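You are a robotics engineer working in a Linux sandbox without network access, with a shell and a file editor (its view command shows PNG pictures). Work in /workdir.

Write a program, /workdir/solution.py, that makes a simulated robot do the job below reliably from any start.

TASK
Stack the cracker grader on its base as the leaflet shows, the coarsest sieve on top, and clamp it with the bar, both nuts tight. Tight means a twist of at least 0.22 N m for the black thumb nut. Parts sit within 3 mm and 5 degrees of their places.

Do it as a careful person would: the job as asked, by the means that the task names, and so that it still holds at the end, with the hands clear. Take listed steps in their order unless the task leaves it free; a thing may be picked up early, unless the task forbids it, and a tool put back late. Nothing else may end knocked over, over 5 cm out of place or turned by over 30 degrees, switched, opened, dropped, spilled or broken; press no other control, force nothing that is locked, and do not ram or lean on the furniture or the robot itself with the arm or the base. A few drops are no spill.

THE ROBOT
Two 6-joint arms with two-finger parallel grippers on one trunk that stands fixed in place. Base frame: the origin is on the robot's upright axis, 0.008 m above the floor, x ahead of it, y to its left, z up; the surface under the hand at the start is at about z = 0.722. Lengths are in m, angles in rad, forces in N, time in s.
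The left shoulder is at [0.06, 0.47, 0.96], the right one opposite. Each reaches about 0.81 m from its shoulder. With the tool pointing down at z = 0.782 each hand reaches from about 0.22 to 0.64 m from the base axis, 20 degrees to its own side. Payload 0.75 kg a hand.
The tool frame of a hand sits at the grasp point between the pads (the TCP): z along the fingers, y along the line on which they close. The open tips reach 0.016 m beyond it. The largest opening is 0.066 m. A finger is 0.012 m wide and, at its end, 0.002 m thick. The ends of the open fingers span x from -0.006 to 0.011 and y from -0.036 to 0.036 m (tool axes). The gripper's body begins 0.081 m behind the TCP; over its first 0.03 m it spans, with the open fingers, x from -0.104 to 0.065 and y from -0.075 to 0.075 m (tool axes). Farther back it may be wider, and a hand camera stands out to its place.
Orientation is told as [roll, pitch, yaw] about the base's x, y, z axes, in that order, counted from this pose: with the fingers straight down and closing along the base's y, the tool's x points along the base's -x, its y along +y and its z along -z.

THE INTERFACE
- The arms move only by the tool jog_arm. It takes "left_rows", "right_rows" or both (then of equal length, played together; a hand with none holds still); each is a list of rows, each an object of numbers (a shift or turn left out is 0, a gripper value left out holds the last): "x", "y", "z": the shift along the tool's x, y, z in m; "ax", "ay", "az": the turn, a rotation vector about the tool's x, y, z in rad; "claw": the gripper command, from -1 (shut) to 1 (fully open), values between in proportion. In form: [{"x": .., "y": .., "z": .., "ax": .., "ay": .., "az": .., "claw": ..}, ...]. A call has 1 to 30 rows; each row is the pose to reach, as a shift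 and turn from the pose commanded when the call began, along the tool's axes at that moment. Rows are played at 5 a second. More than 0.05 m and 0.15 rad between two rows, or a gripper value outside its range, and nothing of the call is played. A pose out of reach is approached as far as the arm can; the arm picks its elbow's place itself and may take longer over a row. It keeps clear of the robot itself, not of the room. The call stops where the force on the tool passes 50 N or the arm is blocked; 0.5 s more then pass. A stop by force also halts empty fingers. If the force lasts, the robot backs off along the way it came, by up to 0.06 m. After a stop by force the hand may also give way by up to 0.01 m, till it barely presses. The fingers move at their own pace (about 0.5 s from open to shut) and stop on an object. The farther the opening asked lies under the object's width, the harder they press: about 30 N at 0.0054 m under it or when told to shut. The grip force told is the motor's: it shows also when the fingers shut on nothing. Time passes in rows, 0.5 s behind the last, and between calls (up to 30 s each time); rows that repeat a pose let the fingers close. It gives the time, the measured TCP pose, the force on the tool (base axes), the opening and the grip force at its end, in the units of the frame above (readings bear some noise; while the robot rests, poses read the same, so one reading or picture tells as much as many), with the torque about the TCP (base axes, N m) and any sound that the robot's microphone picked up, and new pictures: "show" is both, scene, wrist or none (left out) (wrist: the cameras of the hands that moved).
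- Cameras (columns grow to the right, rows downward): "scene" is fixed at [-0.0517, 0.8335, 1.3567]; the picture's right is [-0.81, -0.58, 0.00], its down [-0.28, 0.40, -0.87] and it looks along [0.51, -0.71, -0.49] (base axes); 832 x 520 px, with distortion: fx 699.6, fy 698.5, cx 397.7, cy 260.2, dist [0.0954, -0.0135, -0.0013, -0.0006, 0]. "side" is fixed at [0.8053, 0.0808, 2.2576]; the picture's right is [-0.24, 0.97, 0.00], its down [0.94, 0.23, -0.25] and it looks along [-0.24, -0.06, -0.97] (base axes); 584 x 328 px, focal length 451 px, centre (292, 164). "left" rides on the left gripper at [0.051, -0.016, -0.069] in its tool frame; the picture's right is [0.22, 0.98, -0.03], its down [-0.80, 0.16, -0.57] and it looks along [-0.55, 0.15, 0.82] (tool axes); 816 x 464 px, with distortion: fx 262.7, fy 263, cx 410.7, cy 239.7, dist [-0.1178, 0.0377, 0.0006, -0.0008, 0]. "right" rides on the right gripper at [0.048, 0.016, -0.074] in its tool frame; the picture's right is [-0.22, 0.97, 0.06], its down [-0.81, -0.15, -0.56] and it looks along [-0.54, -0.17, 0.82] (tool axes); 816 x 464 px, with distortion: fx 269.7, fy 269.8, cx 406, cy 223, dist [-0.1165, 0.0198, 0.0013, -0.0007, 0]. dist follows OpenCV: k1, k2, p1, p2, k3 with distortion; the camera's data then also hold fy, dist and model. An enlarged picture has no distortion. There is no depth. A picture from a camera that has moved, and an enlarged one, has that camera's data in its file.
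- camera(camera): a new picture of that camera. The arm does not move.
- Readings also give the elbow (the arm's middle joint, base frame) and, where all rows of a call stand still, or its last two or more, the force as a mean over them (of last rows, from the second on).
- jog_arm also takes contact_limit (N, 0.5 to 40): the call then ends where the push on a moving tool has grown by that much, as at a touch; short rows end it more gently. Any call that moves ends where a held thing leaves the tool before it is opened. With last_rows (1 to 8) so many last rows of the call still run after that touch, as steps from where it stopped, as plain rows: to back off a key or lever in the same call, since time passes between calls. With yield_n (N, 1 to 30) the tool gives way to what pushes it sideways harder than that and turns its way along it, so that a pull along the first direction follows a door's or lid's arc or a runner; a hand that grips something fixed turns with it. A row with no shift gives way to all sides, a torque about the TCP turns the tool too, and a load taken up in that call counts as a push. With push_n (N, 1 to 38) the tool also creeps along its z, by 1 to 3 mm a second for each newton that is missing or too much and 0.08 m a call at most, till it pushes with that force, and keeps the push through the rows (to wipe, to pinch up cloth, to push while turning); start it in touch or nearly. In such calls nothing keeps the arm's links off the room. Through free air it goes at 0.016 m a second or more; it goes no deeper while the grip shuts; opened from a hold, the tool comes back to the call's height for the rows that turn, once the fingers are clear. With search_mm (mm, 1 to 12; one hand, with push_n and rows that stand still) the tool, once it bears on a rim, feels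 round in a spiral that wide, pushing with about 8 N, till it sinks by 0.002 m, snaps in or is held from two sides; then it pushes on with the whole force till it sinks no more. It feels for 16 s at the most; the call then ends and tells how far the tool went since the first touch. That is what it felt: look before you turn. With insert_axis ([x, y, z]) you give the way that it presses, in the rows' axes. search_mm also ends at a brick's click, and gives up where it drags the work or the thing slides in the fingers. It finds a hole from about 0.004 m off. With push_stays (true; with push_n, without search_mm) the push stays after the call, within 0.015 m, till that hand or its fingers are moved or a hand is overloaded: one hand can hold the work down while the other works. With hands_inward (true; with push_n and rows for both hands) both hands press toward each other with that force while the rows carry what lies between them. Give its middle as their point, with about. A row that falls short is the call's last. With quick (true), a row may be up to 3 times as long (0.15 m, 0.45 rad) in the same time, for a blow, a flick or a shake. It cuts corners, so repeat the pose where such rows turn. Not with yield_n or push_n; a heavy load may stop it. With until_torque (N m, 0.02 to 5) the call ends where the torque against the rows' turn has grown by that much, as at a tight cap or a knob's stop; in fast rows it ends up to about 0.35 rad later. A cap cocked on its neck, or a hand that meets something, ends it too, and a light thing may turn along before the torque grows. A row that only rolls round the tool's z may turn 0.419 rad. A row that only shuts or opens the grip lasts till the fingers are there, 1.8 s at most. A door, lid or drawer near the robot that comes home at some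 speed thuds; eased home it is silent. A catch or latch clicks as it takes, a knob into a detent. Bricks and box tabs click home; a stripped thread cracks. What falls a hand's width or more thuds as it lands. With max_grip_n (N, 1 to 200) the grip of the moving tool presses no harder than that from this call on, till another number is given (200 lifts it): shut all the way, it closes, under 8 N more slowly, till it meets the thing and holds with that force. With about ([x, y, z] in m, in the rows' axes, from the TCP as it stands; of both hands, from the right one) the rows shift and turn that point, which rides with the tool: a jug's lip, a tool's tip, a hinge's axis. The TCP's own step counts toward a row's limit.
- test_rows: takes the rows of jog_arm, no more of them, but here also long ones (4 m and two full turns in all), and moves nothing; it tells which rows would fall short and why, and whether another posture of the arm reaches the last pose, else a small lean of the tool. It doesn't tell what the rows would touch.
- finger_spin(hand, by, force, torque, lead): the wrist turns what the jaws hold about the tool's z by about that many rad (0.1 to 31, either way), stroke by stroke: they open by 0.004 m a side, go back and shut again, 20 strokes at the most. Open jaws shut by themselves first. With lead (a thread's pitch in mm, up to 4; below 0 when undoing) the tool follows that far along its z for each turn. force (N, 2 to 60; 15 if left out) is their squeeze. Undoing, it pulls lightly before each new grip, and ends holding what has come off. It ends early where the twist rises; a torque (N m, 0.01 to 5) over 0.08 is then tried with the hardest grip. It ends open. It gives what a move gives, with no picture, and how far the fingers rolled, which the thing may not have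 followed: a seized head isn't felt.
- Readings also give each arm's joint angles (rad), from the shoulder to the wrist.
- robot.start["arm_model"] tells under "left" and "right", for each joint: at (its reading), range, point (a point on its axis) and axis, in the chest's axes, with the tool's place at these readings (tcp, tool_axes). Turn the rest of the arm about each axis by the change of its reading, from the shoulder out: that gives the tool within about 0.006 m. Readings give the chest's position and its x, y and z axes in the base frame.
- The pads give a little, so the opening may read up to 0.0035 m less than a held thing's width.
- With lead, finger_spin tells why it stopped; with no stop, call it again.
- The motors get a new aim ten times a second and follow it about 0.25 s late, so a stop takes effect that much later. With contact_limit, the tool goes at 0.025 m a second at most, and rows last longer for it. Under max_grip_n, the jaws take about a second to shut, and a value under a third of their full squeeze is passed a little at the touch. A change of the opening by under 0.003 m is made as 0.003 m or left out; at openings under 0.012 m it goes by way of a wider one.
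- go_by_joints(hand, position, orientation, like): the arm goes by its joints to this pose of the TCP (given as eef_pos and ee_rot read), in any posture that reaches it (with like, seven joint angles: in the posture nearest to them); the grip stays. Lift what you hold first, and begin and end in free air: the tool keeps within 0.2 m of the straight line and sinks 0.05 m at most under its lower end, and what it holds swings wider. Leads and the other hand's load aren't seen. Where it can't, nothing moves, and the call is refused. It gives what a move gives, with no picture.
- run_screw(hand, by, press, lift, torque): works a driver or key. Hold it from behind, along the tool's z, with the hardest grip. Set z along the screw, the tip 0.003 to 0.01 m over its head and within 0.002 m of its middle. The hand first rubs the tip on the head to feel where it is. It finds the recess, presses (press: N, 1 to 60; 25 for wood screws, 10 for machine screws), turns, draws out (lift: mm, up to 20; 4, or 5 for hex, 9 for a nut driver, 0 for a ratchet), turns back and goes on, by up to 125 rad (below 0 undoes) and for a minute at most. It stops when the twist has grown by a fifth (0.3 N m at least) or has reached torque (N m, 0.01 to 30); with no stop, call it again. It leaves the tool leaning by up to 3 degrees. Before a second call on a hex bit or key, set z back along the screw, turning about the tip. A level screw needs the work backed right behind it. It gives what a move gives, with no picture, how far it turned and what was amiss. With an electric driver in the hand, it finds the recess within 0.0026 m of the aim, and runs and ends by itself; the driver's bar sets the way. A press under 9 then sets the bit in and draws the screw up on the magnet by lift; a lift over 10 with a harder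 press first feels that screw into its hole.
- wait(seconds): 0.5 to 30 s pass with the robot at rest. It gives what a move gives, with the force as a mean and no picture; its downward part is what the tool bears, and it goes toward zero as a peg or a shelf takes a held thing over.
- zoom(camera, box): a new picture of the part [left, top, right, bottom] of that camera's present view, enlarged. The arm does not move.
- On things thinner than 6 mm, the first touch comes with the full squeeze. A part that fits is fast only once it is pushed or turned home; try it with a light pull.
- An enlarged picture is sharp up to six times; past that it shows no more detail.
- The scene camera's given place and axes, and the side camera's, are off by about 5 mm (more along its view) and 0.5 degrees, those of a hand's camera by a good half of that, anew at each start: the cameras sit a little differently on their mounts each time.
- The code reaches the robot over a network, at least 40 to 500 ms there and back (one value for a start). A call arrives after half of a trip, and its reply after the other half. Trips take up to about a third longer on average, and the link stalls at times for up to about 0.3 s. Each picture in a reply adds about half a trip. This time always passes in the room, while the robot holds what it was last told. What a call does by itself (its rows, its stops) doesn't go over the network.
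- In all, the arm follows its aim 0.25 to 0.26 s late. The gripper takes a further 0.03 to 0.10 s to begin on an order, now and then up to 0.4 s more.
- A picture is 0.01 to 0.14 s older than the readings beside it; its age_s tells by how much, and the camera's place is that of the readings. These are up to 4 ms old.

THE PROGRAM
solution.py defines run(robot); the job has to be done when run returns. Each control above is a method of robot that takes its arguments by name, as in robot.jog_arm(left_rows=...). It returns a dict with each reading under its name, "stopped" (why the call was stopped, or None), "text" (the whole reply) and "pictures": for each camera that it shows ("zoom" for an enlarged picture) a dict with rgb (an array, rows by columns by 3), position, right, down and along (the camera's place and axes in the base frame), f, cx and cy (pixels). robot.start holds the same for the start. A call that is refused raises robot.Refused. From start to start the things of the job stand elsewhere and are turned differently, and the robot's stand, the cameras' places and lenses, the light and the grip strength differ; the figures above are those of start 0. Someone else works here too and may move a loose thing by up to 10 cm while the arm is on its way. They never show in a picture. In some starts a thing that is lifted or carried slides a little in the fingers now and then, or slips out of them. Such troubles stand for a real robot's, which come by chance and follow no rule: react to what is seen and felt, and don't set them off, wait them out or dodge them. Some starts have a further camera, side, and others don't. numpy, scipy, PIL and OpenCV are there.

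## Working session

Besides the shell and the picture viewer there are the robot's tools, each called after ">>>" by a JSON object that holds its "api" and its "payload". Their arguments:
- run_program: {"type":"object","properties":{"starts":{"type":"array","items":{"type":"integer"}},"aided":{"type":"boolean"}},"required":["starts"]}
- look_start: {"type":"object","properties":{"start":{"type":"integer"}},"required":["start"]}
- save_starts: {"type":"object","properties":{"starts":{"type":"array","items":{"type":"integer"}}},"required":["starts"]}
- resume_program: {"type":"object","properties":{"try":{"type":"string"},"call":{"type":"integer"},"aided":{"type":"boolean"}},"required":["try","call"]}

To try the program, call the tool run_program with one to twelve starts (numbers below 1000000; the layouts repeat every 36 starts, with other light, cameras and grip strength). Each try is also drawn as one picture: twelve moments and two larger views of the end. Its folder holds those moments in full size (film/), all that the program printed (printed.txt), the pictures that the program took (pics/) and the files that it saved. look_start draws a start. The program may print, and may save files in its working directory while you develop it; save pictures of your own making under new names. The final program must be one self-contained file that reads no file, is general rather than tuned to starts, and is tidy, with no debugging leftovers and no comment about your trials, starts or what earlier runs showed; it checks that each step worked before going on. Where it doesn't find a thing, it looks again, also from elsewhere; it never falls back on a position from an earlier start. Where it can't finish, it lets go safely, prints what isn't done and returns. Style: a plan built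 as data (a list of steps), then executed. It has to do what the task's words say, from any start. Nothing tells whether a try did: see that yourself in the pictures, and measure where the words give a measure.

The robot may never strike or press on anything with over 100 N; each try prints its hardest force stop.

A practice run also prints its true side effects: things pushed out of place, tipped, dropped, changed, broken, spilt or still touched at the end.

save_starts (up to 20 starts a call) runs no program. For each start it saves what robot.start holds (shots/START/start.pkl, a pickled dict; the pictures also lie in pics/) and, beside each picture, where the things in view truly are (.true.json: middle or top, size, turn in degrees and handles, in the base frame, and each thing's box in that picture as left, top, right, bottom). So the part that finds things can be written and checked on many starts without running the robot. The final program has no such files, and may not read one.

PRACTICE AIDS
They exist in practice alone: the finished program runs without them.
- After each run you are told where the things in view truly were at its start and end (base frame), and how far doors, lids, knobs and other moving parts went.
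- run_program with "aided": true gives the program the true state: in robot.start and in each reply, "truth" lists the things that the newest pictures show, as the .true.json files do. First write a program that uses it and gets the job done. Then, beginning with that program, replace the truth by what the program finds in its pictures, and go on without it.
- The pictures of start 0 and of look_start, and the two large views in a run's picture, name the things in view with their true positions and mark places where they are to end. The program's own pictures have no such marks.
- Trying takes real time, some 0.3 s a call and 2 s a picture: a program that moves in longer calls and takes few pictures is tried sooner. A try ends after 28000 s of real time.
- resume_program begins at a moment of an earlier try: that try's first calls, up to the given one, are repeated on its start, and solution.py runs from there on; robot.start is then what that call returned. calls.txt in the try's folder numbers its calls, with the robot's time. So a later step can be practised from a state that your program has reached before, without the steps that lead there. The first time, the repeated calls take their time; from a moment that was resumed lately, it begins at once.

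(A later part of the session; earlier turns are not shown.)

>>> {"api": "run_program", "payload": {"starts": [5015,5052,5089,5126,5163,5200,5237,5274,5311,5348,5385,5422]}}

```text
start 5015: the program ran to its end; ended at 1484 s after 621 calls; force stops 0; side effects: none; picture: runs/046_start5015/film.png
truly, at the start (base frame, m): grader base middle [0.517, 0.005, 0.834], turned 74.0 degrees; crumb pan middle [0.392, 0.206, 0.755], turned -136.0 degrees; medium sieve middle [0.595, 0.386, 0.755], turned -18.0 degrees; fine sieve middle [0.413, 0.349, 0.755], turned 175.0 degrees; coarse sieve middle [0.55, -0.205, 0.755], turned 146.0 degrees; grader lid middle [0.594, -0.386, 0.751], turned -56.0 degrees; clamp bar middle [0.381, -0.295, 0.744], turned 99.0 degrees; black thumb nut middle [0.388, -0.136, 0.737], turned -19.0 degrees; black thumb nut middle [0.45, -0.348, 0.744], turned 140.0 degrees; grader parts board middle [0.473, -0.286, 0.734], turned -84.0 degrees; grader parts board middle [0.476, 0.295, 0.734], turned -93.0 degrees; brown mailer left inner wall middle [0.366, -0.501, 0.732], turned to 0.0 degrees (shut 90.0, open 0.0); grader leaflet middle [0.75, -0.074, 0.863], turned -90.0 degrees; brown mailer left wall top middle [0.371, -0.53, 0.732], turned to 0.0 degrees (shut 90.0, open 0.0); brown mailer left back ear middle [0.462, -0.548, 0.732], turned to 0.0 degrees (shut 90.0, open 0.0); brown mailer left outer wall middle [0.376, -0.559, 0.732], turned to 0.0 degrees (shut 90.0, open 0.0)
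truly, at the end (base frame, m): grader base middle [0.518, 0.003, 0.834], turned 72.0 degrees; crumb pan middle [0.517, 0.003, 0.794], turned -14.0 degrees; medium sieve middle [0.518, 0.004, 0.822], turned -8.0 degrees; fine sieve middle [0.517, 0.004, 0.85], turned -77.0 degrees; coarse sieve middle [0.518, 0.003, 0.879], turned 119.0 degrees; grader lid middle [0.518, 0.003, 0.902], turned 35.0 degrees; clamp bar middle [0.518, 0.003, 0.922], turned -107.0 degrees; black thumb nut middle [0.543, 0.084, 0.935], turned -91.0 degrees; black thumb nut middle [0.492, -0.078, 0.935], turned -45.0 degrees; brown mailer left inner wall middle [0.366, -0.501, 0.732], turned to 0.0 degrees (shut 90.0, open 0.0); brown mailer left wall top middle [0.371, -0.53, 0.732], turned to 0.0 degrees (shut 90.0, open 0.0); brown mailer left outer wall middle [0.376, -0.559, 0.732], turned to 0.0 degrees (shut 90.0, open 0.0); brown mailer left front ear middle [0.29, -0.576, 0.732], turned to -0.0 degrees (shut 90.0, open 0.0); brown mailer left back ear middle [0.462, -0.548, 0.732], turned to 0.0 degrees (shut 90.0, open 0.0); brown mailer middle [0.396, -0.683, 0.732], turned -81.0 degrees; brown mailer front wall middle [0.309, -0.697, 0.732], turned to 0.0 degrees (shut 90.0, open 0.0)
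truly, parts that move: brown mailer left inner wall turns from 90 (shut) to 0 (open) degrees: 0 at the start, 0 to 0 on the way, 0 at the end; brown mailer left wall top turns from 90 (shut) to 0 (open) degrees: 0 at the start, 0 to 0 on the way, 0 at the end; brown mailer left back ear turns from 90 (shut) to 0 (open) degrees: 0 at the start, 0 to 0 on the way, 0 at the end; brown mailer left outer wall turns from 90 (shut) to 0 (open) degrees: 0 at the start, 0 to 0 on the way, 0 at the end; brown mailer left front ear turns from 90 (shut) to 0 (open) degrees: -0 at the start, -0 to -0 on the way, -0 at the end; brown mailer front wall turns from 90 (shut) to 0 (open) degrees: 0 at the start, 0 to 0 on the way, 0 at the end; brown mailer left lid wing turns from 90 (shut) to 0 (open) degrees: 0 at the start, 0 to 0 on the way, 0 at the end; brown mailer lid turns from 90 (shut) to 0 (open) degrees: -0 at the start, -0 to -0 on the way, -0 at the end
The grader is stacked and clamped.

start 5052: the program ran to its end; ended at 1398 s after 609 calls; force stops 0; side effects: none; picture: runs/046_start5052/film.png
truly, at the start (base frame, m): grader base middle [0.373, 0.08, 0.843], turned 3.0 degrees; crumb pan middle [0.312, 0.434, 0.759], turned 53.0 degrees; fine sieve middle [0.577, -0.321, 0.759], turned 76.0 degrees; medium sieve middle [0.339, 0.286, 0.759], turned -179.0 degrees; coarse sieve middle [0.473, 0.448, 0.759], turned 28.0 degrees; grader lid middle [0.529, -0.118, 0.754], turned -137.0 degrees; clamp bar middle [0.36, -0.19, 0.746], turned 93.0 degrees; black thumb nut middle [0.41, -0.199, 0.747], turned -65.0 degrees; black thumb nut middle [0.416, -0.263, 0.747], turned 121.0 degrees; grader parts board middle [0.45, -0.191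, 0.736], turned -87.0 degrees; brown mailer left inner wall middle [0.447, -0.384, 0.734], turned to 0.0 degrees (shut 90.0, open 0.0); brown mailer left wall top middle [0.448, -0.413, 0.734], turned to 0.0 degrees (shut 90.0, open 0.0); brown mailer left front ear middle [0.363, -0.45, 0.734], turned to -0.0 degrees (shut 90.0, open 0.0); brown mailer left outer wall middle [0.449, -0.443, 0.734], turned to 0.0 degrees (shut 90.0, open 0.0)
truly, at the end (base frame, m): grader base middle [0.373, 0.08, 0.843], turned 3.0 degrees; crumb pan middle [0.373, 0.079, 0.8], turned 87.0 degrees; fine sieve middle [0.374, 0.079, 0.83], turned 107.0 degrees; medium sieve middle [0.373, 0.079, 0.86], turned -107.0 degrees; coarse sieve middle [0.374, 0.078, 0.89], turned 71.0 degrees; grader lid middle [0.375, 0.078, 0.915], turned -73.0 degrees; clamp bar middle [0.374, 0.079, 0.936], turned 3.0 degrees; black thumb nut middle [0.463, 0.084, 0.949], turned -158.0 degrees; black thumb nut middle [0.284, 0.075, 0.949], turned 29.0 degrees; brown mailer left front ear middle [0.363, -0.45, 0.734], turned to -0.0 degrees (shut 90.0, open 0.0); brown mailer front wall middle [0.367, -0.572, 0.734], turned to 0.0 degrees (shut 90.0, open 0.0); grader parts board middle [0.396, 0.384, 0.736], turned -89.0 degrees; brown mailer left outer wall middle [0.449, -0.443, 0.734], turned to 0.0 degrees (shut 90.0, open 0.0); brown mailer middle [0.454, -0.568, 0.734], turned -88.0 degrees; brown mailer left wall top middle [0.448, -0.413, 0.734], turned to 0.0 degrees (shut 90.0, open 0.0); brown mailer left inner wall middle [0.447, -0.384, 0.734], turned to 0.0 degrees (shut 90.0, open 0.0)
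truly, parts that move: brown mailer left inner wall turns from 90 (shut) to 0 (open) degrees: 0 at the start, 0 to 0 on the way, 0 at the end; brown mailer left wall top turns from 90 (shut) to 0 (open) degrees: 0 at the start, 0 to 0 on the way, 0 at the end; brown mailer left front ear turns from 90 (shut) to 0 (open) degrees: -0 at the start, -0 to -0 on the way, -0 at the end; brown mailer left outer wall turns from 90 (shut) to 0 (open) degrees: 0 at the start, 0 to 0 on the way, 0 at the end; brown mailer front wall turns from 90 (shut) to 0 (open) degrees: 0 at the start, 0 to 0 on the way, 0 at the end; brown mailer right front ear turns from 90 (shut) to 0 (open) degrees: -0 at the start, -0 to -0 on the way, -0 at the end; brown mailer left back ear turns from 90 (shut) to 0 (open) degrees: 0 at the start, 0 to 0 on the way, 0 at the end; brown mailer right outer wall turns from 90 (shut) to 0 (open) degrees: 0 at the start, 0 to 0 on the way, 0 at the end
The grader is stacked and clamped.

start 5089: the program ran to its end; ended at 1576 s after 639 calls; force stops 0; side effects: none; picture: runs/046_start5089/film.png
truly, at the start (base frame, m): grader base middle [0.399, 0.082, 0.827], turned 177.0 degrees; crumb pan middle [0.546, -0.34, 0.753], turned 35.0 degrees; medium sieve middle [0.515, -0.121, 0.753], turned -152.0 degrees; fine sieve middle [0.498, 0.264, 0.753], turned 37.0 degrees; coarse sieve middle [0.618, 0.453, 0.753], turned -124.0 degrees; grader lid middle [0.418, 0.46, 0.749], turned -47.0 degrees; clamp bar middle [0.33, -0.106, 0.742], turned 84.0 degrees; black thumb nut middle [0.417, -0.187, 0.742], turned -159.0 degrees; black thumb nut middle [0.385, -0.293, 0.742], turned 123.0 degrees; grader parts board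 middle [0.441, -0.222, 0.732], turned -91.0 degrees
truly, at the end (base frame, m): grader base middle [0.398, 0.082, 0.827], turned 177.0 degrees; crumb pan middle [0.398, 0.083, 0.789], turned 160.0 degrees; medium sieve middle [0.399, 0.083, 0.816], turned -127.0 degrees; fine sieve middle [0.398, 0.082, 0.842], turned -8.0 degrees; coarse sieve middle [0.398, 0.083, 0.869], turned -168.0 degrees; grader lid middle [0.398, 0.084, 0.892], turned 114.0 degrees; clamp bar middle [0.397, 0.082, 0.91], turned 177.0 degrees; black thumb nut middle [0.478, 0.078, 0.922], turned 154.0 degrees; black thumb nut middle [0.318, 0.087, 0.922], turned 75.0 degrees; brown mailer front wall middle [0.381, -0.537, 0.73], turned to 0.0 degrees (shut 90.0, open 0.0); brown mailer right front ear middle [0.28, -0.606, 0.73], turned to -0.0 degrees (shut 90.0, open 0.0); brown mailer left front ear middle [0.482, -0.469, 0.73], turned to -0.0 degrees (shut 90.0, open 0.0); brown mailer middle [0.43, -0.609, 0.73], turned -146.0 degrees; brown mailer right outer wall middle [0.326, -0.679, 0.73], turned to 0.0 degrees (shut 90.0, open 0.0); grader parts board middle [0.485, 0.367, 0.732], turned -94.0 degrees; brown mailer right wall top middle [0.302, -0.696, 0.73], turned to 0.0 degrees (shut 90.0, open 0.0)
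truly, parts that move: brown mailer front wall turns from 90 (shut) to 0 (open) degrees: 0 at the start, 0 to 0 on the way, 0 at the end; brown mailer right front ear turns from 90 (shut) to 0 (open) degrees: -0 at the start, -0 to -0 on the way, -0 at the end; brown mailer left front ear turns from 90 (shut) to 0 (open) degrees: -0 at the start, -0 to -0 on the way, -0 at the end; brown mailer right outer wall turns from 90 (shut) to 0 (open) degrees: 0 at the start, 0 to 0 on the way, 0 at the end; brown mailer right wall top turns from 90 (shut) to 0 (open) degrees: 0 at the start, 0 to 0 on the way, 0 at the end; brown mailer left outer wall turns from 90 (shut) to 0 (open) degrees: 0 at the start, 0 to 0 on the way, 0 at the end; brown mailer left inner wall turns from 90 (shut) to 0 (open) degrees: 0 at the start, 0 to 0 on the way, 0 at the end; brown mailer left wall top turns from 90 (shut) to 0 (open) degrees: 0 at the start, 0 to 0 on the way, 0 at the end
Trouble at 'start the first nut': the nut is not where it was
The grader is stacked and clamped.

start 5126: the program ran to its end; ended at 1575 s after 620 calls; force stops 0; side effects: none; picture: runs/046_start5126/film.png
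truly, at the start (base frame, m): grader base middle [0.412, 0.351, 0.826], turned -173.0 degrees; crumb pan middle [0.514, 0.688, 0.746], turned -19.0 degrees; fine sieve middle [0.506, 0.114, 0.746], turned 6.0 degrees; medium sieve middle [0.289, 0.694, 0.746], turned 154.0 degrees; coarse sieve middle [0.501, -0.043, 0.746], turned 118.0 degrees; grader lid middle [0.321, 0.536, 0.742], turned 83.0 degrees; clamp bar middle [0.329, 0.012, 0.735], turned 96.0 degrees; black thumb nut middle [0.327, 0.19, 0.728], turned 58.0 degrees; black thumb nut middle [0.405, -0.009, 0.735], turned 98.0 degrees; grader parts board middle [0.432, 0.039, 0.725], turned -85.0 degrees; brown mailer left front ear middle [0.297, -0.25, 0.722], turned to -0.0 degrees (shut 90.0, open 0.0); brown mailer left inner wall middle [0.404, -0.242, 0.722], turned to 0.0 degrees (shut 90.0, open 0.0); brown mailer left wall top middle [0.388, -0.267, 0.722], turned to 0.0 degrees (shut 90.0, open 0.0); brown mailer left outer wall middle [0.373, -0.292, 0.722], turned to 0.0 degrees (shut 90.0, open 0.0); grader parts board middle [0.38, 0.614, 0.725], turned -90.0 degrees
truly, at the end (base frame, m): grader base middle [0.412, 0.351, 0.826], turned -173.0 degrees; crumb pan middle [0.413, 0.351, 0.785], turned 102.0 degrees; fine sieve middle [0.413, 0.351, 0.814], turned 146.0 degrees; medium sieve middle [0.412, 0.352, 0.842], turned 122.0 degrees; coarse sieve middle [0.412, 0.352, 0.87], turned -72.0 degrees; grader lid middle [0.412, 0.352, 0.894], turned 41.0 degrees; clamp bar middle [0.412, 0.352, 0.914], turned -173.0 degrees; black thumb nut middle [0.497, 0.361, 0.927], turned 23.0 degrees; black thumb nut middle [0.328, 0.341, 0.927], turned 54.0 degrees; brown mailer right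 back ear middle [0.318, -0.548, 0.722], turned to 0.0 degrees (shut 90.0, open 0.0); brown mailer back wall middle [0.383, -0.445, 0.722], turned to -0.0 degrees (shut 90.0, open 0.0); cracker sample box middle [0.378, -0.686, 0.776], turned 84.0 degrees; brown mailer right outer wall middle [0.242, -0.506, 0.722], turned to 0.0 degrees (shut 90.0, open 0.0); brown mailer middle [0.308, -0.399, 0.722], turned -121.0 degrees; brown mailer right wall top middle [0.227, -0.531, 0.722], turned to 0.0 degrees (shut 90.0, open 0.0); brown mailer right lid wing middle [0.403, -0.582, 0.722], turned to 0.0 degrees (shut 90.0, open 0.0)
truly, parts that move: brown mailer left front ear turns from 90 (shut) to 0 (open) degrees: -0 at the start, -0 to -0 on the way, -0 at the end; brown mailer left inner wall turns from 90 (shut) to 0 (open) degrees: 0 at the start, 0 to 0 on the way, 0 at the end; brown mailer left wall top turns from 90 (shut) to 0 (open) degrees: 0 at the start, 0 to 0 on the way, 0 at the end; brown mailer left outer wall turns from 90 (shut) to 0 (open) degrees: 0 at the start, 0 to 0 on the way, 0 at the end; brown mailer right back ear turns from 90 (shut) to 0 (open) degrees: 0 at the start, 0 to 0 on the way, 0 at the end; brown mailer back wall turns from 90 (shut) to 0 (open) degrees: -0 at the start, -0 to -0 on the way, -0 at the end; brown mailer right outer wall turns from 90 (shut) to 0 (open) degrees: 0 at the start, 0 to 0 on the way, 0 at the end; brown mailer right lid wing turns from 90 (shut) to 0 (open) degrees: 0 at the start, 0 to 0 on the way, 0 at the end
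Trouble at 'start the first nut': the nut is not where it was
The grader is stacked and clamped.

start 5163: the program ran to its end; ended at 1440 s after 624 calls; force stops 0; side effects: none; picture: runs/046_start5163/film.png
truly, at the start (base frame, m): grader base middle [0.499, 0.195, 0.834], turned 10.0 degrees; crumb pan middle [0.477, 0.539, 0.751], turned -21.0 degrees; fine sieve middle [0.561, -0.205, 0.751], turned -48.0 degrees; medium sieve middle [0.332, 0.549, 0.751], turned -161.0 degrees; coarse sieve middle [0.374, 0.384, 0.751], turned 136.0 degrees; grader lid middle [0.505, -0.041, 0.746], turned 147.0 degrees; clamp bar middle [0.301, 0.04, 0.739], turned -99.0 degrees; black thumb nut middle [0.411, -0.062, 0.739], turned 70.0 degrees; black thumb nut middle [0.385, -0.174, 0.739], turned 37.0 degrees; grader parts board middle [0.43, -0.098, 0.728], turned -89.0 degrees; brown mailer left lid wing middle [0.446, -0.346, 0.726], turned to 0.0 degrees (shut 90.0, open 0.0); brown mailer left back ear middle [0.387, -0.415, 0.726], turned to 0.0 degrees (shut 90.0, open 0.0); brown mailer tuck flap middle [0.579, -0.33, 0.726], turned to -0.0 degrees (shut 90.0, open 0.0); brown mailer lid middle [0.537, -0.401, 0.726], turned to -0.0 degrees (shut 90.0, open 0.0); brown mailer left inner wall middle [0.29, -0.458, 0.726], turned to 0.0 degrees (shut 90.0, open 0.0)
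truly, at the end (base frame, m): grader base middle [0.501, 0.195, 0.834], turned 10.0 degrees; crumb pan middle [0.502, 0.196, 0.791], turned 4.0 degrees; fine sieve middle [0.501, 0.196, 0.821], turned -13.0 degrees; medium sieve middle [0.501, 0.195, 0.851], turned -157.0 degrees; coarse sieve middle [0.501, 0.195, 0.881], turned -96.0 degrees; grader lid middle [0.5, 0.195, 0.905], turned 136.0 degrees; clamp bar middle [0.501, 0.194, 0.926], turned -170.0 degrees; black thumb nut middle [0.589, 0.21, 0.94], turned -155.0 degrees; black thumb nut middle [0.413, 0.18, 0.94], turned -57.0 degrees; brown mailer left outer wall middle [0.341, -0.488, 0.726], turned to 0.0 degrees (shut 90.0, open 0.0); brown mailer left wall top middle [0.315, -0.473, 0.726], turned to 0.0 degrees (shut 90.0, open 0.0); brown mailer left inner wall middle [0.29, -0.458, 0.726], turned to 0.0 degrees (shut 90.0, open 0.0); brown mailer left front ear middle [0.299, -0.564, 0.726], turned to -0.0 degrees (shut 90.0, open 0.0); grader parts board middle [0.418, 0.474, 0.728], turned -88.0 degrees; brown mailer left back ear middle [0.387, -0.415, 0.726], turned to 0.0 degrees (shut 90.0, open 0.0); brown mailer middle [0.448, -0.552, 0.726], turned -30.0 degrees
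truly, parts that move: brown mailer left lid wing turns from 90 (shut) to 0 (open) degrees: 0 at the start, 0 to 0 on the way, 0 at the end; brown mailer left back ear turns from 90 (shut) to 0 (open) degrees: 0 at the start, 0 to 0 on the way, 0 at the end; brown mailer tuck flap turns from 90 (shut) to 0 (open) degrees: -0 at the start, -0 to -0 on the way, -0 at the end; brown mailer lid turns from 90 (shut) to 0 (open) degrees: -0 at the start, -0 to -0 on the way, -0 at the end; brown mailer left inner wall turns from 90 (shut) to 0 (open) degrees: 0 at the start, 0 to 0 on the way, 0 at the end; brown mailer left outer wall turns from 90 (shut) to 0 (open) degrees: 0 at the start, 0 to 0 on the way, 0 at the end; brown mailer left wall top turns from 90 (shut) to 0 (open) degrees: 0 at the start, 0 to 0 on the way, 0 at the end; brown mailer left front ear turns from 90 (shut) to 0 (open) degrees: -0 at the start, -0 to -0 on the way, -0 at the end
The grader is stacked and clamped.

start 5200: the program ran to its end; ended at 1354 s after 636 calls; force stops 0; side effects: none; picture: runs/046_start5200/film.png
truly, at the start (base frame, m): grader base middle [0.517, -0.003, 0.823], turned -99.0 degrees; crumb pan middle [0.597, -0.433, 0.746], turned -52.0 degrees; medium sieve middle [0.384, 0.193, 0.746], turned -23.0 degrees; fine sieve middle [0.559, 0.371, 0.746], turned -124.0 degrees; coarse sieve middle [0.548, -0.255, 0.746], turned 122.0 degrees; grader lid middle [0.389, 0.368, 0.742], turned -147.0 degrees; clamp bar middle [0.367, -0.302, 0.735], turned -88.0 degrees; black thumb nut middle [0.353, -0.144, 0.728], turned -21.0 degrees; black thumb nut middle [0.449, -0.366, 0.735], turned -120.0 degrees; grader parts board middle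 [0.479, -0.317, 0.725], turned -87.0 degrees; grader parts board middle [0.483, 0.276, 0.725], turned -94.0 degrees; brown mailer left inner wall middle [0.455, -0.547, 0.723], turned to 0.0 degrees (shut 90.0, open 0.0); brown mailer left wall top middle [0.459, -0.576, 0.723], turned to 0.0 degrees (shut 90.0, open 0.0); brown mailer left front ear middle [0.378, -0.621, 0.723], turned to -0.0 degrees (shut 90.0, open 0.0); brown mailer left outer wall middle [0.463, -0.606, 0.723], turned to 0.0 degrees (shut 90.0, open 0.0); grader leaflet middle [0.753, -0.106, 0.854], turned -87.0 degrees
truly, at the end (base frame, m): grader base middle [0.518, -0.003, 0.823], turned -99.0 degrees; crumb pan middle [0.518, -0.003, 0.784], turned -59.0 degrees; medium sieve middle [0.518, -0.004, 0.811], turned 94.0 degrees; fine sieve middle [0.518, -0.003, 0.839], turned -89.0 degrees; coarse sieve middle [0.517, -0.003, 0.867], turned 98.0 degrees; grader lid middle [0.517, -0.002, 0.89], turned 64.0 degrees; clamp bar middle [0.518, -0.003, 0.91], turned 81.0 degrees; black thumb nut middle [0.531, 0.079, 0.922], turned 172.0 degrees; black thumb nut middle [0.505, -0.086, 0.922], turned -44.0 degrees; brown mailer left front ear middle [0.378, -0.621, 0.723], turned to -0.0 degrees (shut 90.0, open 0.0); brown mailer left inner wall middle [0.455, -0.547, 0.723], turned to 0.0 degrees (shut 90.0, open 0.0); brown mailer left wall top middle [0.459, -0.576, 0.723], turned to 0.0 degrees (shut 90.0, open 0.0); brown mailer left outer wall middle [0.463, -0.606, 0.723], turned to 0.0 degrees (shut 90.0, open 0.0); grader parts board middle [0.479, -0.317, 0.725], turned -87.0 degrees; brown mailer left back ear middle [0.55, -0.595, 0.723], turned to 0.0 degrees (shut 90.0,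 open 0.0); brown mailer front wall middle [0.395, -0.742, 0.723], turned to 0.0 degrees (shut 90.0, open 0.0)
truly, parts that move: brown mailer left inner wall turns from 90 (shut) to 0 (open) degrees: 0 at the start, 0 to 0 on the way, 0 at the end; brown mailer left wall top turns from 90 (shut) to 0 (open) degrees: 0 at the start, 0 to 0 on the way, 0 at the end; brown mailer left front ear turns from 90 (shut) to 0 (open) degrees: -0 at the start, -0 to -0 on the way, -0 at the end; brown mailer left outer wall turns from 90 (shut) to 0 (open) degrees: 0 at the start, 0 to 0 on the way, 0 at the end; brown mailer left back ear turns from 90 (shut) to 0 (open) degrees: 0 at the start, 0 to 0 on the way, 0 at the end; brown mailer front wall turns from 90 (shut) to 0 (open) degrees: 0 at the start, 0 to 0 on the way, 0 at the end; brown mailer left lid wing turns from 90 (shut) to 0 (open) degrees: 0 at the start, 0 to 0 on the way, 0 at the end; brown mailer back wall turns from 90 (shut) to 0 (open) degrees: -0 at the start, -0 to -0 on the way, -0 at the end
The grader is stacked and clamped.

start 5237: the program ran to its end; ended at 1611 s after 722 calls; force stops 0; side effects: none; picture: runs/046_start5237/film.png
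truly, at the start (base frame, m): grader base middle [0.414, 0.209, 0.845], turned 0.0 degrees; crumb pan middle [0.326, 0.536, 0.763], turned -67.0 degrees; fine sieve middle [0.648, -0.203, 0.763], turned -141.0 degrees; medium sieve middle [0.475, 0.582, 0.763], turned 131.0 degrees; coarse sieve middle [0.578, -0.044, 0.763], turned 159.0 degrees; grader lid middle [0.394, 0.375, 0.758], turned -119.0 degrees; clamp bar middle [0.419, -0.125, 0.751], turned 83.0 degrees; black thumb nut middle [0.432, -0.005, 0.751], turned 10.0 degrees; black thumb nut middle [0.463, -0.195, 0.751], turned 101.0 degrees; grader parts board middle [0.515, -0.118, 0.741], turned -82.0 degrees
truly, at the end (base frame, m): grader base middle [0.413, 0.209, 0.845], turned 0.0 degrees; crumb pan middle [0.414, 0.21, 0.803], turned 123.0 degrees; fine sieve middle [0.413, 0.21, 0.832], turned -95.0 degrees; medium sieve middle [0.414, 0.21, 0.861], turned -48.0 degrees; coarse sieve middle [0.413, 0.21, 0.891], turned -160.0 degrees; grader lid middle [0.413, 0.21, 0.915], turned -158.0 degrees; clamp bar middle [0.414, 0.209, 0.936], turned 180.0 degrees; black thumb nut middle [0.501, 0.209, 0.949], turned -82.0 degrees; black thumb nut middle [0.326, 0.21, 0.949], turned -151.0 degrees; grader parts board middle [0.414, 0.477, 0.741], turned -78.0 degrees; brown mailer right front ear middle [0.363, -0.581, 0.738], turned to -0.0 degrees (shut 90.0, open 0.0); brown mailer front wall middle [0.436, -0.483, 0.738], turned to 0.0 degrees (shut 90.0, open 0.0); brown mailer right outer wall middle [0.43, -0.636, 0.738], turned to 0.0 degrees (shut 90.0, open 0.0); brown mailer middle [0.506, -0.536, 0.738], turned -127.0 degrees; brown mailer right wall top middle [0.412, -0.66, 0.738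], turned to 0.0 degrees (shut 90.0, open 0.0); brown mailer right inner wall middle [0.394, -0.683, 0.738], turned to 0.0 degrees (shut 90.0, open 0.0)
truly, parts that move: brown mailer right front ear turns from 90 (shut) to 0 (open) degrees: -0 at the start, -0 to -0 on the way, -0 at the end; brown mailer front wall turns from 90 (shut) to 0 (open) degrees: 0 at the start, 0 to 0 on the way, 0 at the end; brown mailer right outer wall turns from 90 (shut) to 0 (open) degrees: 0 at the start, 0 to 0 on the way, 0 at the end; brown mailer right wall top turns from 90 (shut) to 0 (open) degrees: 0 at the start, 0 to 0 on the way, 0 at the end; brown mailer right inner wall turns from 90 (shut) to 0 (open) degrees: 0 at the start, 0 to 0 on the way, 0 at the end; brown mailer left front ear turns from 90 (shut) to 0 (open) degrees: -0 at the start, -0 to -0 on the way, -0 at the end; brown mailer left outer wall turns from 90 (shut) to 0 (open) degrees: 0 at the start, 0 to 0 on the way, 0 at the end; brown mailer left wall top turns from 90 (shut) to 0 (open) degrees: 0 at the start, 0 to 0 on the way, 0 at the end
Trouble at 'set the pan on the base': the pan is not where it was
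Trouble at 'set the first sieve on the pan': the fine sieve is not where it was
Trouble at 'set the first sieve on the pan': the fine sieve lies badly in the fingers
Trouble at 'put the lid on': the left arm stopped: stopped in row 5 (left hand): the held thing left the tool; the commanded pose is now the measured one
The grader is stacked and clamped.

start 5274: the program ran to its end; ended at 1465 s after 670 calls; force stops 0; side effects: none; picture: runs/046_start5274/film.png
truly, at the start (base frame, m): grader base middle [0.495, 0.043, 0.831], turned 86.0 degrees; crumb pan middle [0.64, -0.201, 0.757], turned 116.0 degrees; fine sieve middle [0.599, 0.378, 0.757], turned 107.0 degrees; medium sieve middle [0.451, 0.406, 0.757], turned 169.0 degrees; coarse sieve middle [0.426, 0.226, 0.757], turned -101.0 degrees; grader lid middle [0.594, -0.406, 0.752], turned -76.0 degrees; clamp bar middle [0.372, -0.252, 0.746], turned 88.0 degrees; black thumb nut middle [0.423, -0.13, 0.746], turned -3.0 degrees; black thumb nut middle [0.441, -0.333, 0.746], turned -37.0 degrees; grader parts board middle [0.49, -0.265, 0.736], turned -94.0 degrees; grader parts board middle [0.506, 0.314, 0.736], turned -96.0 degrees
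truly, at the end (base frame, m): grader base middle [0.496, 0.041, 0.831], turned 86.0 degrees; crumb pan middle [0.497, 0.041, 0.792], turned 151.0 degrees; fine sieve middle [0.496, 0.041, 0.819], turned 73.0 degrees; medium sieve middle [0.496, 0.041, 0.846], turned -112.0 degrees; coarse sieve middle [0.495, 0.042, 0.873], turned -10.0 degrees; grader lid middle [0.495, 0.042, 0.895], turned -70.0 degrees; clamp bar middle [0.496, 0.042, 0.914], turned -94.0 degrees; black thumb nut middle [0.501, 0.122, 0.927], turned 10.0 degrees; black thumb nut middle [0.491, -0.04, 0.927], turned 57.0 degrees; brown mailer left inner wall middle [0.28, -0.519, 0.733], turned to 0.0 degrees (shut 90.0, open 0.0); brown mailer left wall top middle [0.295, -0.544, 0.733], turned to 0.0 degrees (shut 90.0, open 0.0); brown mailer left back ear middle [0.386, -0.529, 0.733], turned to 0.0 degrees (shut 90.0, open 0.0); brown mailer left outer wall middle [0.31, -0.57, 0.733], turned to 0.0 degrees (shut 90.0, open 0.0); brown mailer left lid wing middle [0.472, -0.498, 0.733], turned to 0.0 degrees (shut 90.0, open 0.0); brown mailer left front ear middle [0.236, -0.616, 0.733], turned to -0.0 degrees (shut 90.0, open 0.0); brown mailer back wall middle [0.449, -0.634, 0.733], turned to -0.0 degrees (shut 90.0, open 0.0)
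truly, parts that move: brown mailer left inner wall turns from 90 (shut) to 0 (open) degrees: 0 at the start, 0 to 0 on the way, 0 at the end; brown mailer left wall top turns from 90 (shut) to 0 (open) degrees: 0 at the start, 0 to 0 on the way, 0 at the end; brown mailer left back ear turns from 90 (shut) to 0 (open) degrees: 0 at the start, 0 to 0 on the way, 0 at the end; brown mailer left outer wall turns from 90 (shut) to 0 (open) degrees: 0 at the start, 0 to 0 on the way, 0 at the end; brown mailer left lid wing turns from 90 (shut) to 0 (open) degrees: 0 at the start, 0 to 0 on the way, 0 at the end; brown mailer left front ear turns from 90 (shut) to 0 (open) degrees: -0 at the start, -0 to -0 on the way, -0 at the end; brown mailer back wall turns from 90 (shut) to 0 (open) degrees: -0 at the start, -0 to -0 on the way, -0 at the end; brown mailer lid turns from 90 (shut) to 0 (open) degrees: -0 at the start, -0 to -0 on the way, -0 at the end
Trouble at 'set the coarse sieve on top': the coarse sieve is not where it was
The grader is stacked and clamped.

start 5311: the program ran to its end; ended at 1441 s after 659 calls; force stops 0; side effects: none; picture: runs/046_start5311/film.png
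truly, at the start (base frame, m): grader base middle [0.436, 0.129, 0.847], turned -29.0 degrees; crumb pan middle [0.611, 0.486, 0.764], turned 121.0 degrees; fine sieve middle [0.563, -0.138, 0.764], turned 26.0 degrees; medium sieve middle [0.425, 0.502, 0.764], turned -75.0 degrees; coarse sieve middle [0.433, 0.342, 0.764], turned 91.0 degrees; grader lid middle [0.56, -0.333, 0.759], turned 78.0 degrees; clamp bar middle [0.348, -0.17, 0.752], turned -96.0 degrees; black thumb nut middle [0.432, -0.026, 0.752], turned 154.0 degrees; black thumb nut middle [0.382, -0.235, 0.752], turned -173.0 degrees; grader parts board middle [0.467, -0.177, 0.741], turned -108.0 degrees; grader parts board middle [0.518, 0.421, 0.741], turned -97.0 degrees; brown mailer left inner wall middle [0.291, -0.404, 0.739], turned to 0.0 degrees (shut 90.0, open 0.0); brown mailer left wall top middle [0.295, -0.433, 0.739], turned to 0.0 degrees (shut 90.0, open 0.0); brown mailer left back ear middle [0.385, -0.454, 0.739], turned to 0.0 degrees (shut 90.0, open 0.0)
truly, at the end (base frame, m): grader base middle [0.436, 0.129, 0.847], turned -29.0 degrees; crumb pan middle [0.436, 0.13, 0.804], turned 3.0 degrees; fine sieve middle [0.436, 0.129, 0.834], turned 83.0 degrees; medium sieve middle [0.435, 0.129, 0.863], turned -69.0 degrees; coarse sieve middle [0.436, 0.13, 0.893], turned 117.0 degrees; grader lid middle [0.435, 0.129, 0.918], turned -160.0 degrees; clamp bar middle [0.435, 0.128, 0.939], turned -29.0 degrees; black thumb nut middle [0.358, 0.172, 0.952], turned 20.0 degrees; black thumb nut middle [0.513, 0.086, 0.952], turned 57.0 degrees; brown mailer left outer wall middle [0.299, -0.462, 0.739], turned to 0.0 degrees (shut 90.0, open 0.0); brown mailer left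 back ear middle [0.385, -0.454, 0.739], turned to 0.0 degrees (shut 90.0, open 0.0); brown mailer left wall top middle [0.295, -0.433, 0.739], turned to 0.0 degrees (shut 90.0, open 0.0); brown mailer middle [0.316, -0.586, 0.739], turned -82.0 degrees; brown mailer left inner wall middle [0.291, -0.404, 0.739], turned to 0.0 degrees (shut 90.0, open 0.0); brown mailer back wall middle [0.403, -0.574, 0.739], turned to -0.0 degrees (shut 90.0, open 0.0); brown mailer left front ear middle [0.213, -0.477, 0.739], turned to -0.0 degrees (shut 90.0, open 0.0)
truly, parts that move: brown mailer left inner wall turns from 90 (shut) to 0 (open) degrees: 0 at the start, 0 to 0 on the way, 0 at the end; brown mailer left wall top turns from 90 (shut) to 0 (open) degrees: 0 at the start, 0 to 0 on the way, 0 at the end; brown mailer left back ear turns from 90 (shut) to 0 (open) degrees: 0 at the start, 0 to 0 on the way, 0 at the end; brown mailer left outer wall turns from 90 (shut) to 0 (open) degrees: 0 at the start, 0 to 0 on the way, 0 at the end; brown mailer back wall turns from 90 (shut) to 0 (open) degrees: -0 at the start, -0 to -0 on the way, -0 at the end; brown mailer left front ear turns from 90 (shut) to 0 (open) degrees: -0 at the start, -0 to -0 on the way, -0 at the end; brown mailer left lid wing turns from 90 (shut) to 0 (open) degrees: 0 at the start, 0 to 0 on the way, 0 at the end; brown mailer lid turns from 90 (shut) to 0 (open) degrees: -0 at the start, -0 to -0 on the way, -0 at the end
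Trouble at 'start the second nut': the nut is not where it was
The grader is stacked and clamped.

start 5348: the program ran to its end; ended at 1524 s after 611 calls; force stops 0; side effects: none; picture: runs/046_start5348/film.png
truly, at the start (base frame, m): grader base middle [0.519, -0.01, 0.824], turned 68.0 degrees; crumb pan middle [0.599, -0.401, 0.753], turned -32.0 degrees; fine sieve middle [0.543, -0.238, 0.753], turned -112.0 degrees; medium sieve middle [0.508, 0.356, 0.753], turned 126.0 degrees; coarse sieve middle [0.342, 0.215, 0.753], turned -161.0 degrees; grader lid middle [0.325, 0.366, 0.749], turned -117.0 degrees; clamp bar middle [0.381, -0.272, 0.742], turned 65.0 degrees; black thumb nut middle [0.351, -0.17, 0.743], turned -60.0 degrees; black thumb nut middle [0.436, -0.349, 0.743], turned 134.0 degrees; grader parts board middle [0.472, -0.3, 0.733], turned -98.0 degrees; brown mailer left front ear middle [0.448, -0.526, 0.73], turned to -0.0 degrees (shut 90.0, open 0.0); grader parts board middle [0.44, 0.289, 0.733], turned -88.0 degrees; brown mailer left inner wall middle [0.553, -0.546, 0.73], turned to 0.0 degrees (shut 90.0, open 0.0); brown mailer front wall middle [0.359, -0.609, 0.73], turned to 0.0 degrees (shut 90.0, open 0.0); brown mailer left wall top middle [0.532, -0.566, 0.73], turned to 0.0 degrees (shut 90.0, open 0.0); brown mailer left outer wall middle [0.51, -0.587, 0.73], turned to 0.0 degrees (shut 90.0, open 0.0)
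truly, at the end (base frame, m): grader base middle [0.519, -0.009, 0.824], turned 69.0 degrees; crumb pan middle [0.519, -0.009, 0.787], turned 51.0 degrees; fine sieve middle [0.52, -0.01, 0.813], turned -149.0 degrees; medium sieve middle [0.519, -0.01, 0.839], turned -167.0 degrees; coarse sieve middle [0.519, -0.01, 0.865], turned -33.0 degrees; grader lid middle [0.519, -0.01, 0.887], turned 64.0 degrees; clamp bar middle [0.519, -0.01, 0.905], turned -111.0 degrees; black thumb nut middle [0.548, 0.063, 0.917], turned 85.0 degrees; black thumb nut middle [0.491, -0.082, 0.917], turned 46.0 degrees; brown mailer front wall middle [0.359, -0.609, 0.73], turned to 0.0 degrees (shut 90.0, open 0.0); brown mailer left front ear middle [0.448, -0.526, 0.73], turned to -0.0 degrees (shut 90.0, open 0.0); brown mailer right front ear middle [0.271, -0.693, 0.73], turned to -0.0 degrees (shut 90.0, open 0.0); brown mailer middle [0.419, -0.672, 0.73], turned -137.0 degrees; brown mailer left outer wall middle [0.51, -0.587, 0.73], turned to 0.0 degrees (shut 90.0, open 0.0); grader parts board middle [0.44, 0.289, 0.733], turned -88.0 degrees; brown mailer left wall top middle [0.532, -0.566, 0.73], turned to 0.0 degrees (shut 90.0, open 0.0)
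truly, parts that move: brown mailer left front ear turns from 90 (shut) to 0 (open) degrees: -0 at the start, -0 to -0 on the way, -0 at the end; brown mailer left inner wall turns from 90 (shut) to 0 (open) degrees: 0 at the start, 0 to 0 on the way, 0 at the end; brown mailer front wall turns from 90 (shut) to 0 (open) degrees: 0 at the start, 0 to 0 on the way, 0 at the end; brown mailer left wall top turns from 90 (shut) to 0 (open) degrees: 0 at the start, 0 to 0 on the way, 0 at the end; brown mailer left outer wall turns from 90 (shut) to 0 (open) degrees: 0 at the start, 0 to 0 on the way, 0 at the end; brown mailer right front ear turns from 90 (shut) to 0 (open) degrees: -0 at the start, -0 to -0 on the way, -0 at the end; brown mailer left back ear turns from 90 (shut) to 0 (open) degrees: 0 at the start, 0 to 0 on the way, 0 at the end
The grader is stacked and clamped.

start 5385: the program ran to its end; ended at 1288 s after 617 calls; force stops 0; side effects: none; picture: runs/046_start5385/film.png
truly, at the start (base frame, m): grader base middle [0.398, -0.028, 0.833], turned -160.0 degrees; crumb pan middle [0.363, 0.215, 0.755], turned -125.0 degrees; medium sieve middle [0.522, 0.378, 0.755], turned 69.0 degrees; fine sieve middle [0.358, 0.369, 0.755], turned 172.0 degrees; coarse sieve middle [0.489, -0.415, 0.755], turned 64.0 degrees; grader lid middle [0.479, -0.231, 0.75], turned 126.0 degrees; clamp bar middle [0.27, -0.355, 0.743], turned 83.0 degrees; black thumb nut middle [0.326, -0.195, 0.744], turned 21.0 degrees; black thumb nut middle [0.329, -0.362, 0.744], turned 99.0 degrees; grader parts board middle [0.39, -0.309, 0.733], turned -92.0 degrees; brown mailer left lid wing middle [0.383, -0.55, 0.731], turned to 0.0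 degrees (shut 90.0, open 0.0); brown mailer left back ear middle [0.292, -0.549, 0.731], turned to 0.0 degrees (shut 90.0, open 0.0); brown mailer left inner wall middle [0.196, -0.502, 0.731], turned to 0.0 degrees (shut 90.0, open 0.0); brown mailer left wall top middle [0.201, -0.531, 0.731], turned to 0.0 degrees (shut 90.0, open 0.0); brown mailer left outer wall middle [0.206, -0.561, 0.731], turned to 0.0 degrees (shut 90.0, open 0.0); grader parts board middle [0.435, 0.276, 0.733], turned -92.0 degrees
truly, at the end (base frame, m): grader base middle [0.397, -0.026, 0.833], turned -160.0 degrees; crumb pan middle [0.398, -0.026, 0.793], turned -13.0 degrees; medium sieve middle [0.397, -0.026, 0.821], turned 98.0 degrees; fine sieve middle [0.397, -0.027, 0.849], turned -53.0 degrees; coarse sieve middle [0.398, -0.027, 0.877], turned -84.0 degrees; grader lid middle [0.397, -0.027, 0.9], turned 148.0 degrees; clamp bar middle [0.398, -0.027, 0.92], turned -160.0 degrees; black thumb nut middle [0.477, 0.002, 0.933], turned 120.0 degrees; black thumb nut middle [0.318, -0.054, 0.933], turned 8.0 degrees; brown mailer left back ear middle [0.292, -0.549, 0.731], turned to 0.0 degrees (shut 90.0, open 0.0); brown mailer left lid wing middle [0.383, -0.55, 0.731], turned to 0.0 degrees (shut 90.0, open 0.0); brown mailer left wall top middle [0.201, -0.531, 0.731], turned to 0.0 degrees (shut 90.0, open 0.0); brown mailer left inner wall middle [0.196, -0.502, 0.731], turned to 0.0 degrees (shut 90.0, open 0.0); brown mailer left outer wall middle [0.206, -0.561, 0.731], turned to 0.0 degrees (shut 90.0, open 0.0); brown mailer lid middle [0.399, -0.655, 0.731], turned to -0.0 degrees (shut 90.0, open 0.0); brown mailer back wall middle [0.314, -0.669, 0.731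], turned to -0.0 degrees (shut 90.0, open 0.0)
truly, parts that move: brown mailer left lid wing turns from 90 (shut) to 0 (open) degrees: 0 at the start, 0 to 0 on the way, 0 at the end; brown mailer left back ear turns from 90 (shut) to 0 (open) degrees: 0 at the start, 0 to 0 on the way, 0 at the end; brown mailer left inner wall turns from 90 (shut) to 0 (open) degrees: 0 at the start, 0 to 0 on the way, 0 at the end; brown mailer left wall top turns from 90 (shut) to 0 (open) degrees: 0 at the start, 0 to 0 on the way, 0 at the end; brown mailer left outer wall turns from 90 (shut) to 0 (open) degrees: 0 at the start, 0 to 0 on the way, 0 at the end; brown mailer lid turns from 90 (shut) to 0 (open) degrees: -0 at the start, -0 to -0 on the way, -0 at the end; brown mailer back wall turns from 90 (shut) to 0 (open) degrees: -0 at the start, -0 to -0 on the way, -0 at the end; brown mailer tuck flap turns from 90 (shut) to 0 (open) degrees: -0 at the start, -0 to -0 on the way, -0 at the end
The grader is stacked and clamped.

start 5422: the program ran to its end; ended at 1316 s after 601 calls; force stops 0; side effects: none; picture: runs/046_start5422/film.png
truly, at the start (base frame, m): grader base middle [0.371, 0.074, 0.829], turned -4.0 degrees; crumb pan middle [0.446, -0.108, 0.751], turned 125.0 degrees; medium sieve middle [0.337, 0.319, 0.751], turned 40.0 degrees; fine sieve middle [0.57, -0.312, 0.749], turned 165.0 degrees; coarse sieve middle [0.509, 0.459, 0.751], turned -140.0 degrees; grader lid middle [0.322, 0.473, 0.746], turned -140.0 degrees; clamp bar middle [0.308, -0.119, 0.739], turned -111.0 degrees; black thumb nut middle [0.472, -0.207, 0.739], turned -47.0 degrees; black thumb nut middle [0.35, -0.247, 0.739], turned -52.0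 degrees; grader parts board middle [0.408, 0.378, 0.729], turned -95.0 degrees; grader parts board middle [0.399, -0.192, 0.729], turned -84.0 degrees; grader leaflet middle [0.761, 0.184, 0.857], turned -85.0 degrees; brown mailer left inner wall middle [0.394, -0.421, 0.726], turned to 0.0 degrees (shut 90.0, open 0.0)
truly, at the end (base frame, m): grader base middle [0.37, 0.072, 0.829], turned -4.0 degrees; crumb pan middle [0.37, 0.073, 0.788], turned 128.0 degrees; medium sieve middle [0.37, 0.072, 0.817], turned 152.0 degrees; fine sieve middle [0.37, 0.073, 0.845], turned -160.0 degrees; coarse sieve middle [0.37, 0.073, 0.874], turned 165.0 degrees; grader lid middle [0.37, 0.072, 0.897], turned -57.0 degrees; clamp bar middle [0.37, 0.072, 0.917], turned -4.0 degrees; black thumb nut middle [0.455, 0.066, 0.93], turned 141.0 degrees; black thumb nut middle [0.285, 0.078, 0.93], turned 99.0 degrees; brown mailer left outer wall middle [0.374, -0.477, 0.726], turned to 0.0 degrees (shut 90.0, open 0.0); brown mailer left front ear middle [0.292, -0.451, 0.726], turned to -0.0 degrees (shut 90.0, open 0.0); brown mailer left wall top middle [0.385, -0.449, 0.726], turned to 0.0 degrees (shut 90.0, open 0.0); brown mailer left inner wall middle [0.394, -0.421, 0.726], turned to 0.0 degrees (shut 90.0, open 0.0); brown mailer middle [0.332, -0.595, 0.726], turned -110.0 degrees; brown mailer front wall middle [0.25, -0.565, 0.726], turned to 0.0 degrees (shut 90.0, open 0.0); brown mailer left back ear middle [0.455, -0.509, 0.726], turned to 0.0 degrees (shut 90.0, open 0.0)
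truly, parts that move: brown mailer left inner wall turns from 90 (shut) to 0 (open) degrees: 0 at the start, 0 to 0 on the way, 0 at the end; brown mailer left outer wall turns from 90 (shut) to 0 (open) degrees: 0 at the start, 0 to 0 on the way, 0 at the end; brown mailer left front ear turns from 90 (shut) to 0 (open) degrees: -0 at the start, -0 to -0 on the way, -0 at the end; brown mailer left wall top turns from 90 (shut) to 0 (open) degrees: 0 at the start, 0 to 0 on the way, 0 at the end; brown mailer front wall turns from 90 (shut) to 0 (open) degrees: 0 at the start, 0 to 0 on the way, 0 at the end; brown mailer left back ear turns from 90 (shut) to 0 (open) degrees: 0 at the start, 0 to 0 on the way, 0 at the end; brown mailer back wall turns from 90 (shut) to 0 (open) degrees: -0 at the start, -0 to -0 on the way, -0 at the end; brown mailer left lid wing turns from 90 (shut) to 0 (open) degrees: 0 at the start, 0 to 0 on the way, 0 at the end
The grader is stacked and clamped.
```

View /workdir/runs/046_start5052/film.png

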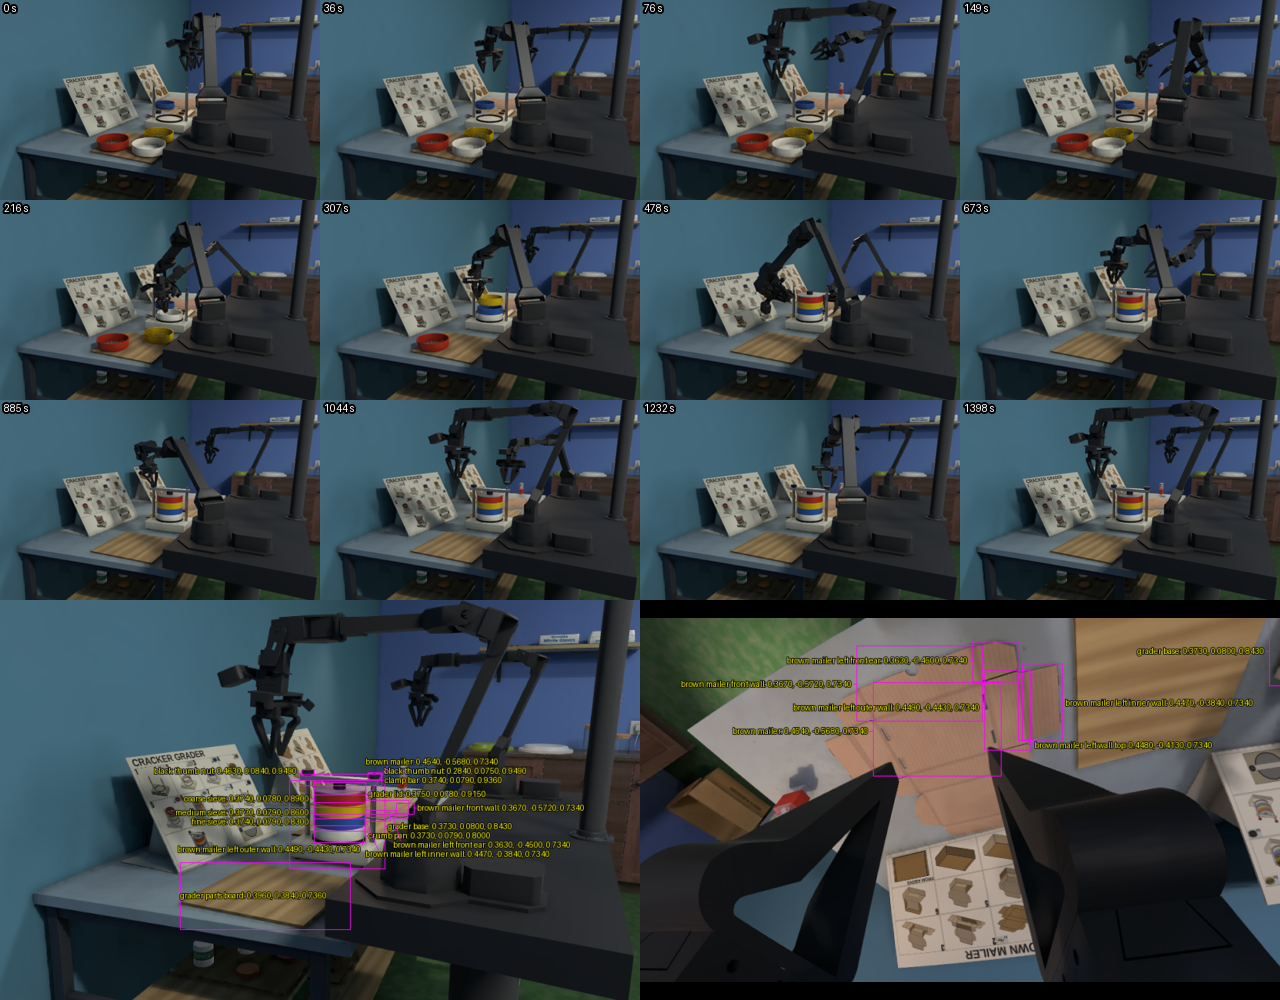

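View /workdir/runs/046_start5237/film.png

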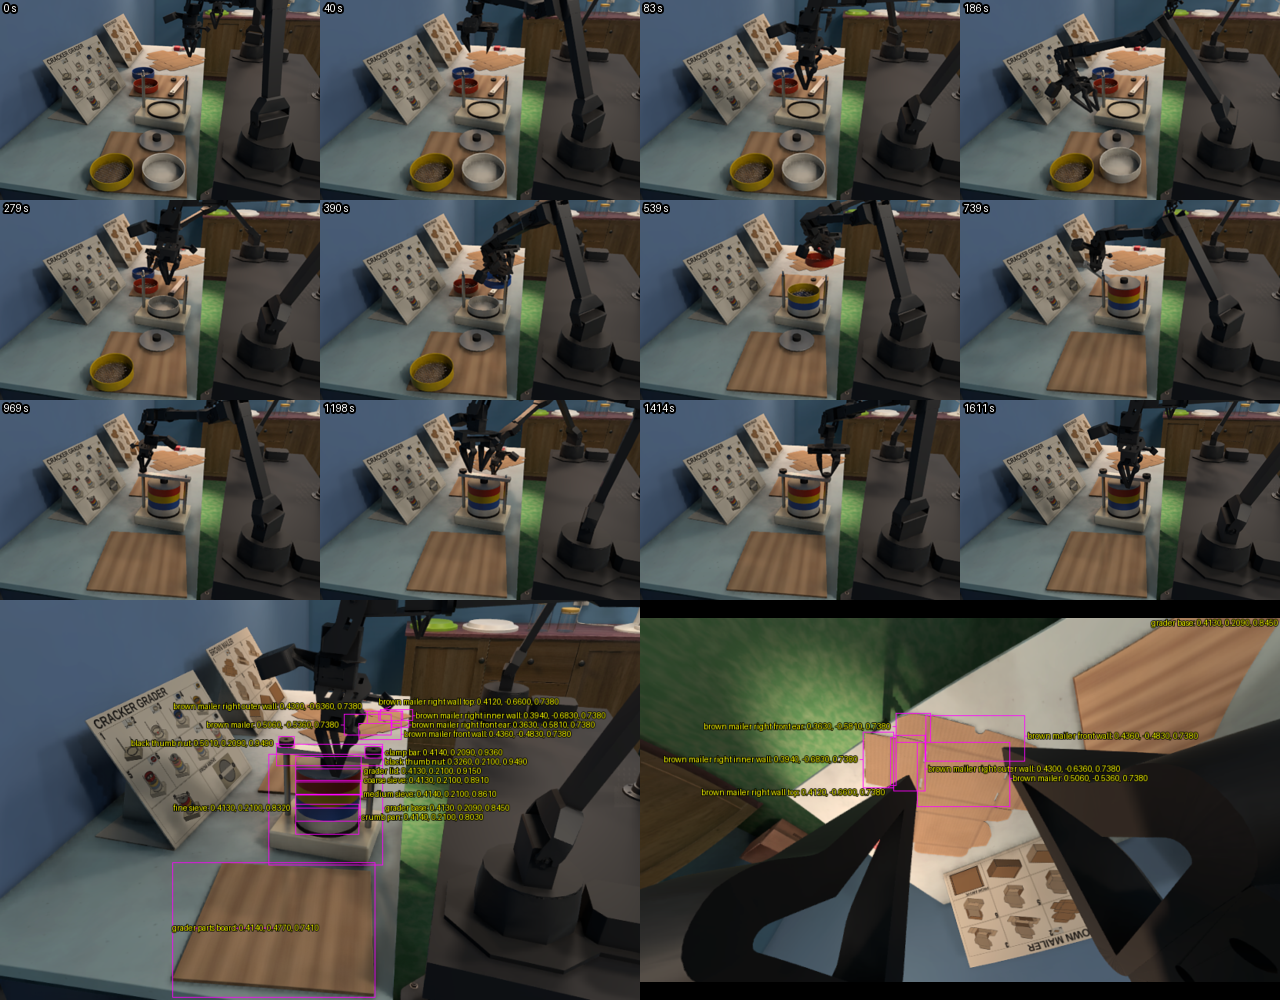

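```bash
cd /workdir; ls runs/046_start5237; cat runs/046_start5237/printed.txt | cut -c1-200; cmp solution.py dev/final_046.py && echo same
```

```text
calls.txt
film
film.png
pics
printed.txt
solution.py
Trouble at 'set the pan on the base': the pan is not where it was
Trouble at 'set the first sieve on the pan': the fine sieve is not where it was
Trouble at 'set the first sieve on the pan': the fine sieve lies badly in the fingers
Trouble at 'put the lid on': the left arm stopped: stopped in row 5 (left hand): the held thing left the tool; the commanded pose is now the measured one
The grader is stacked and clamped.
same
```

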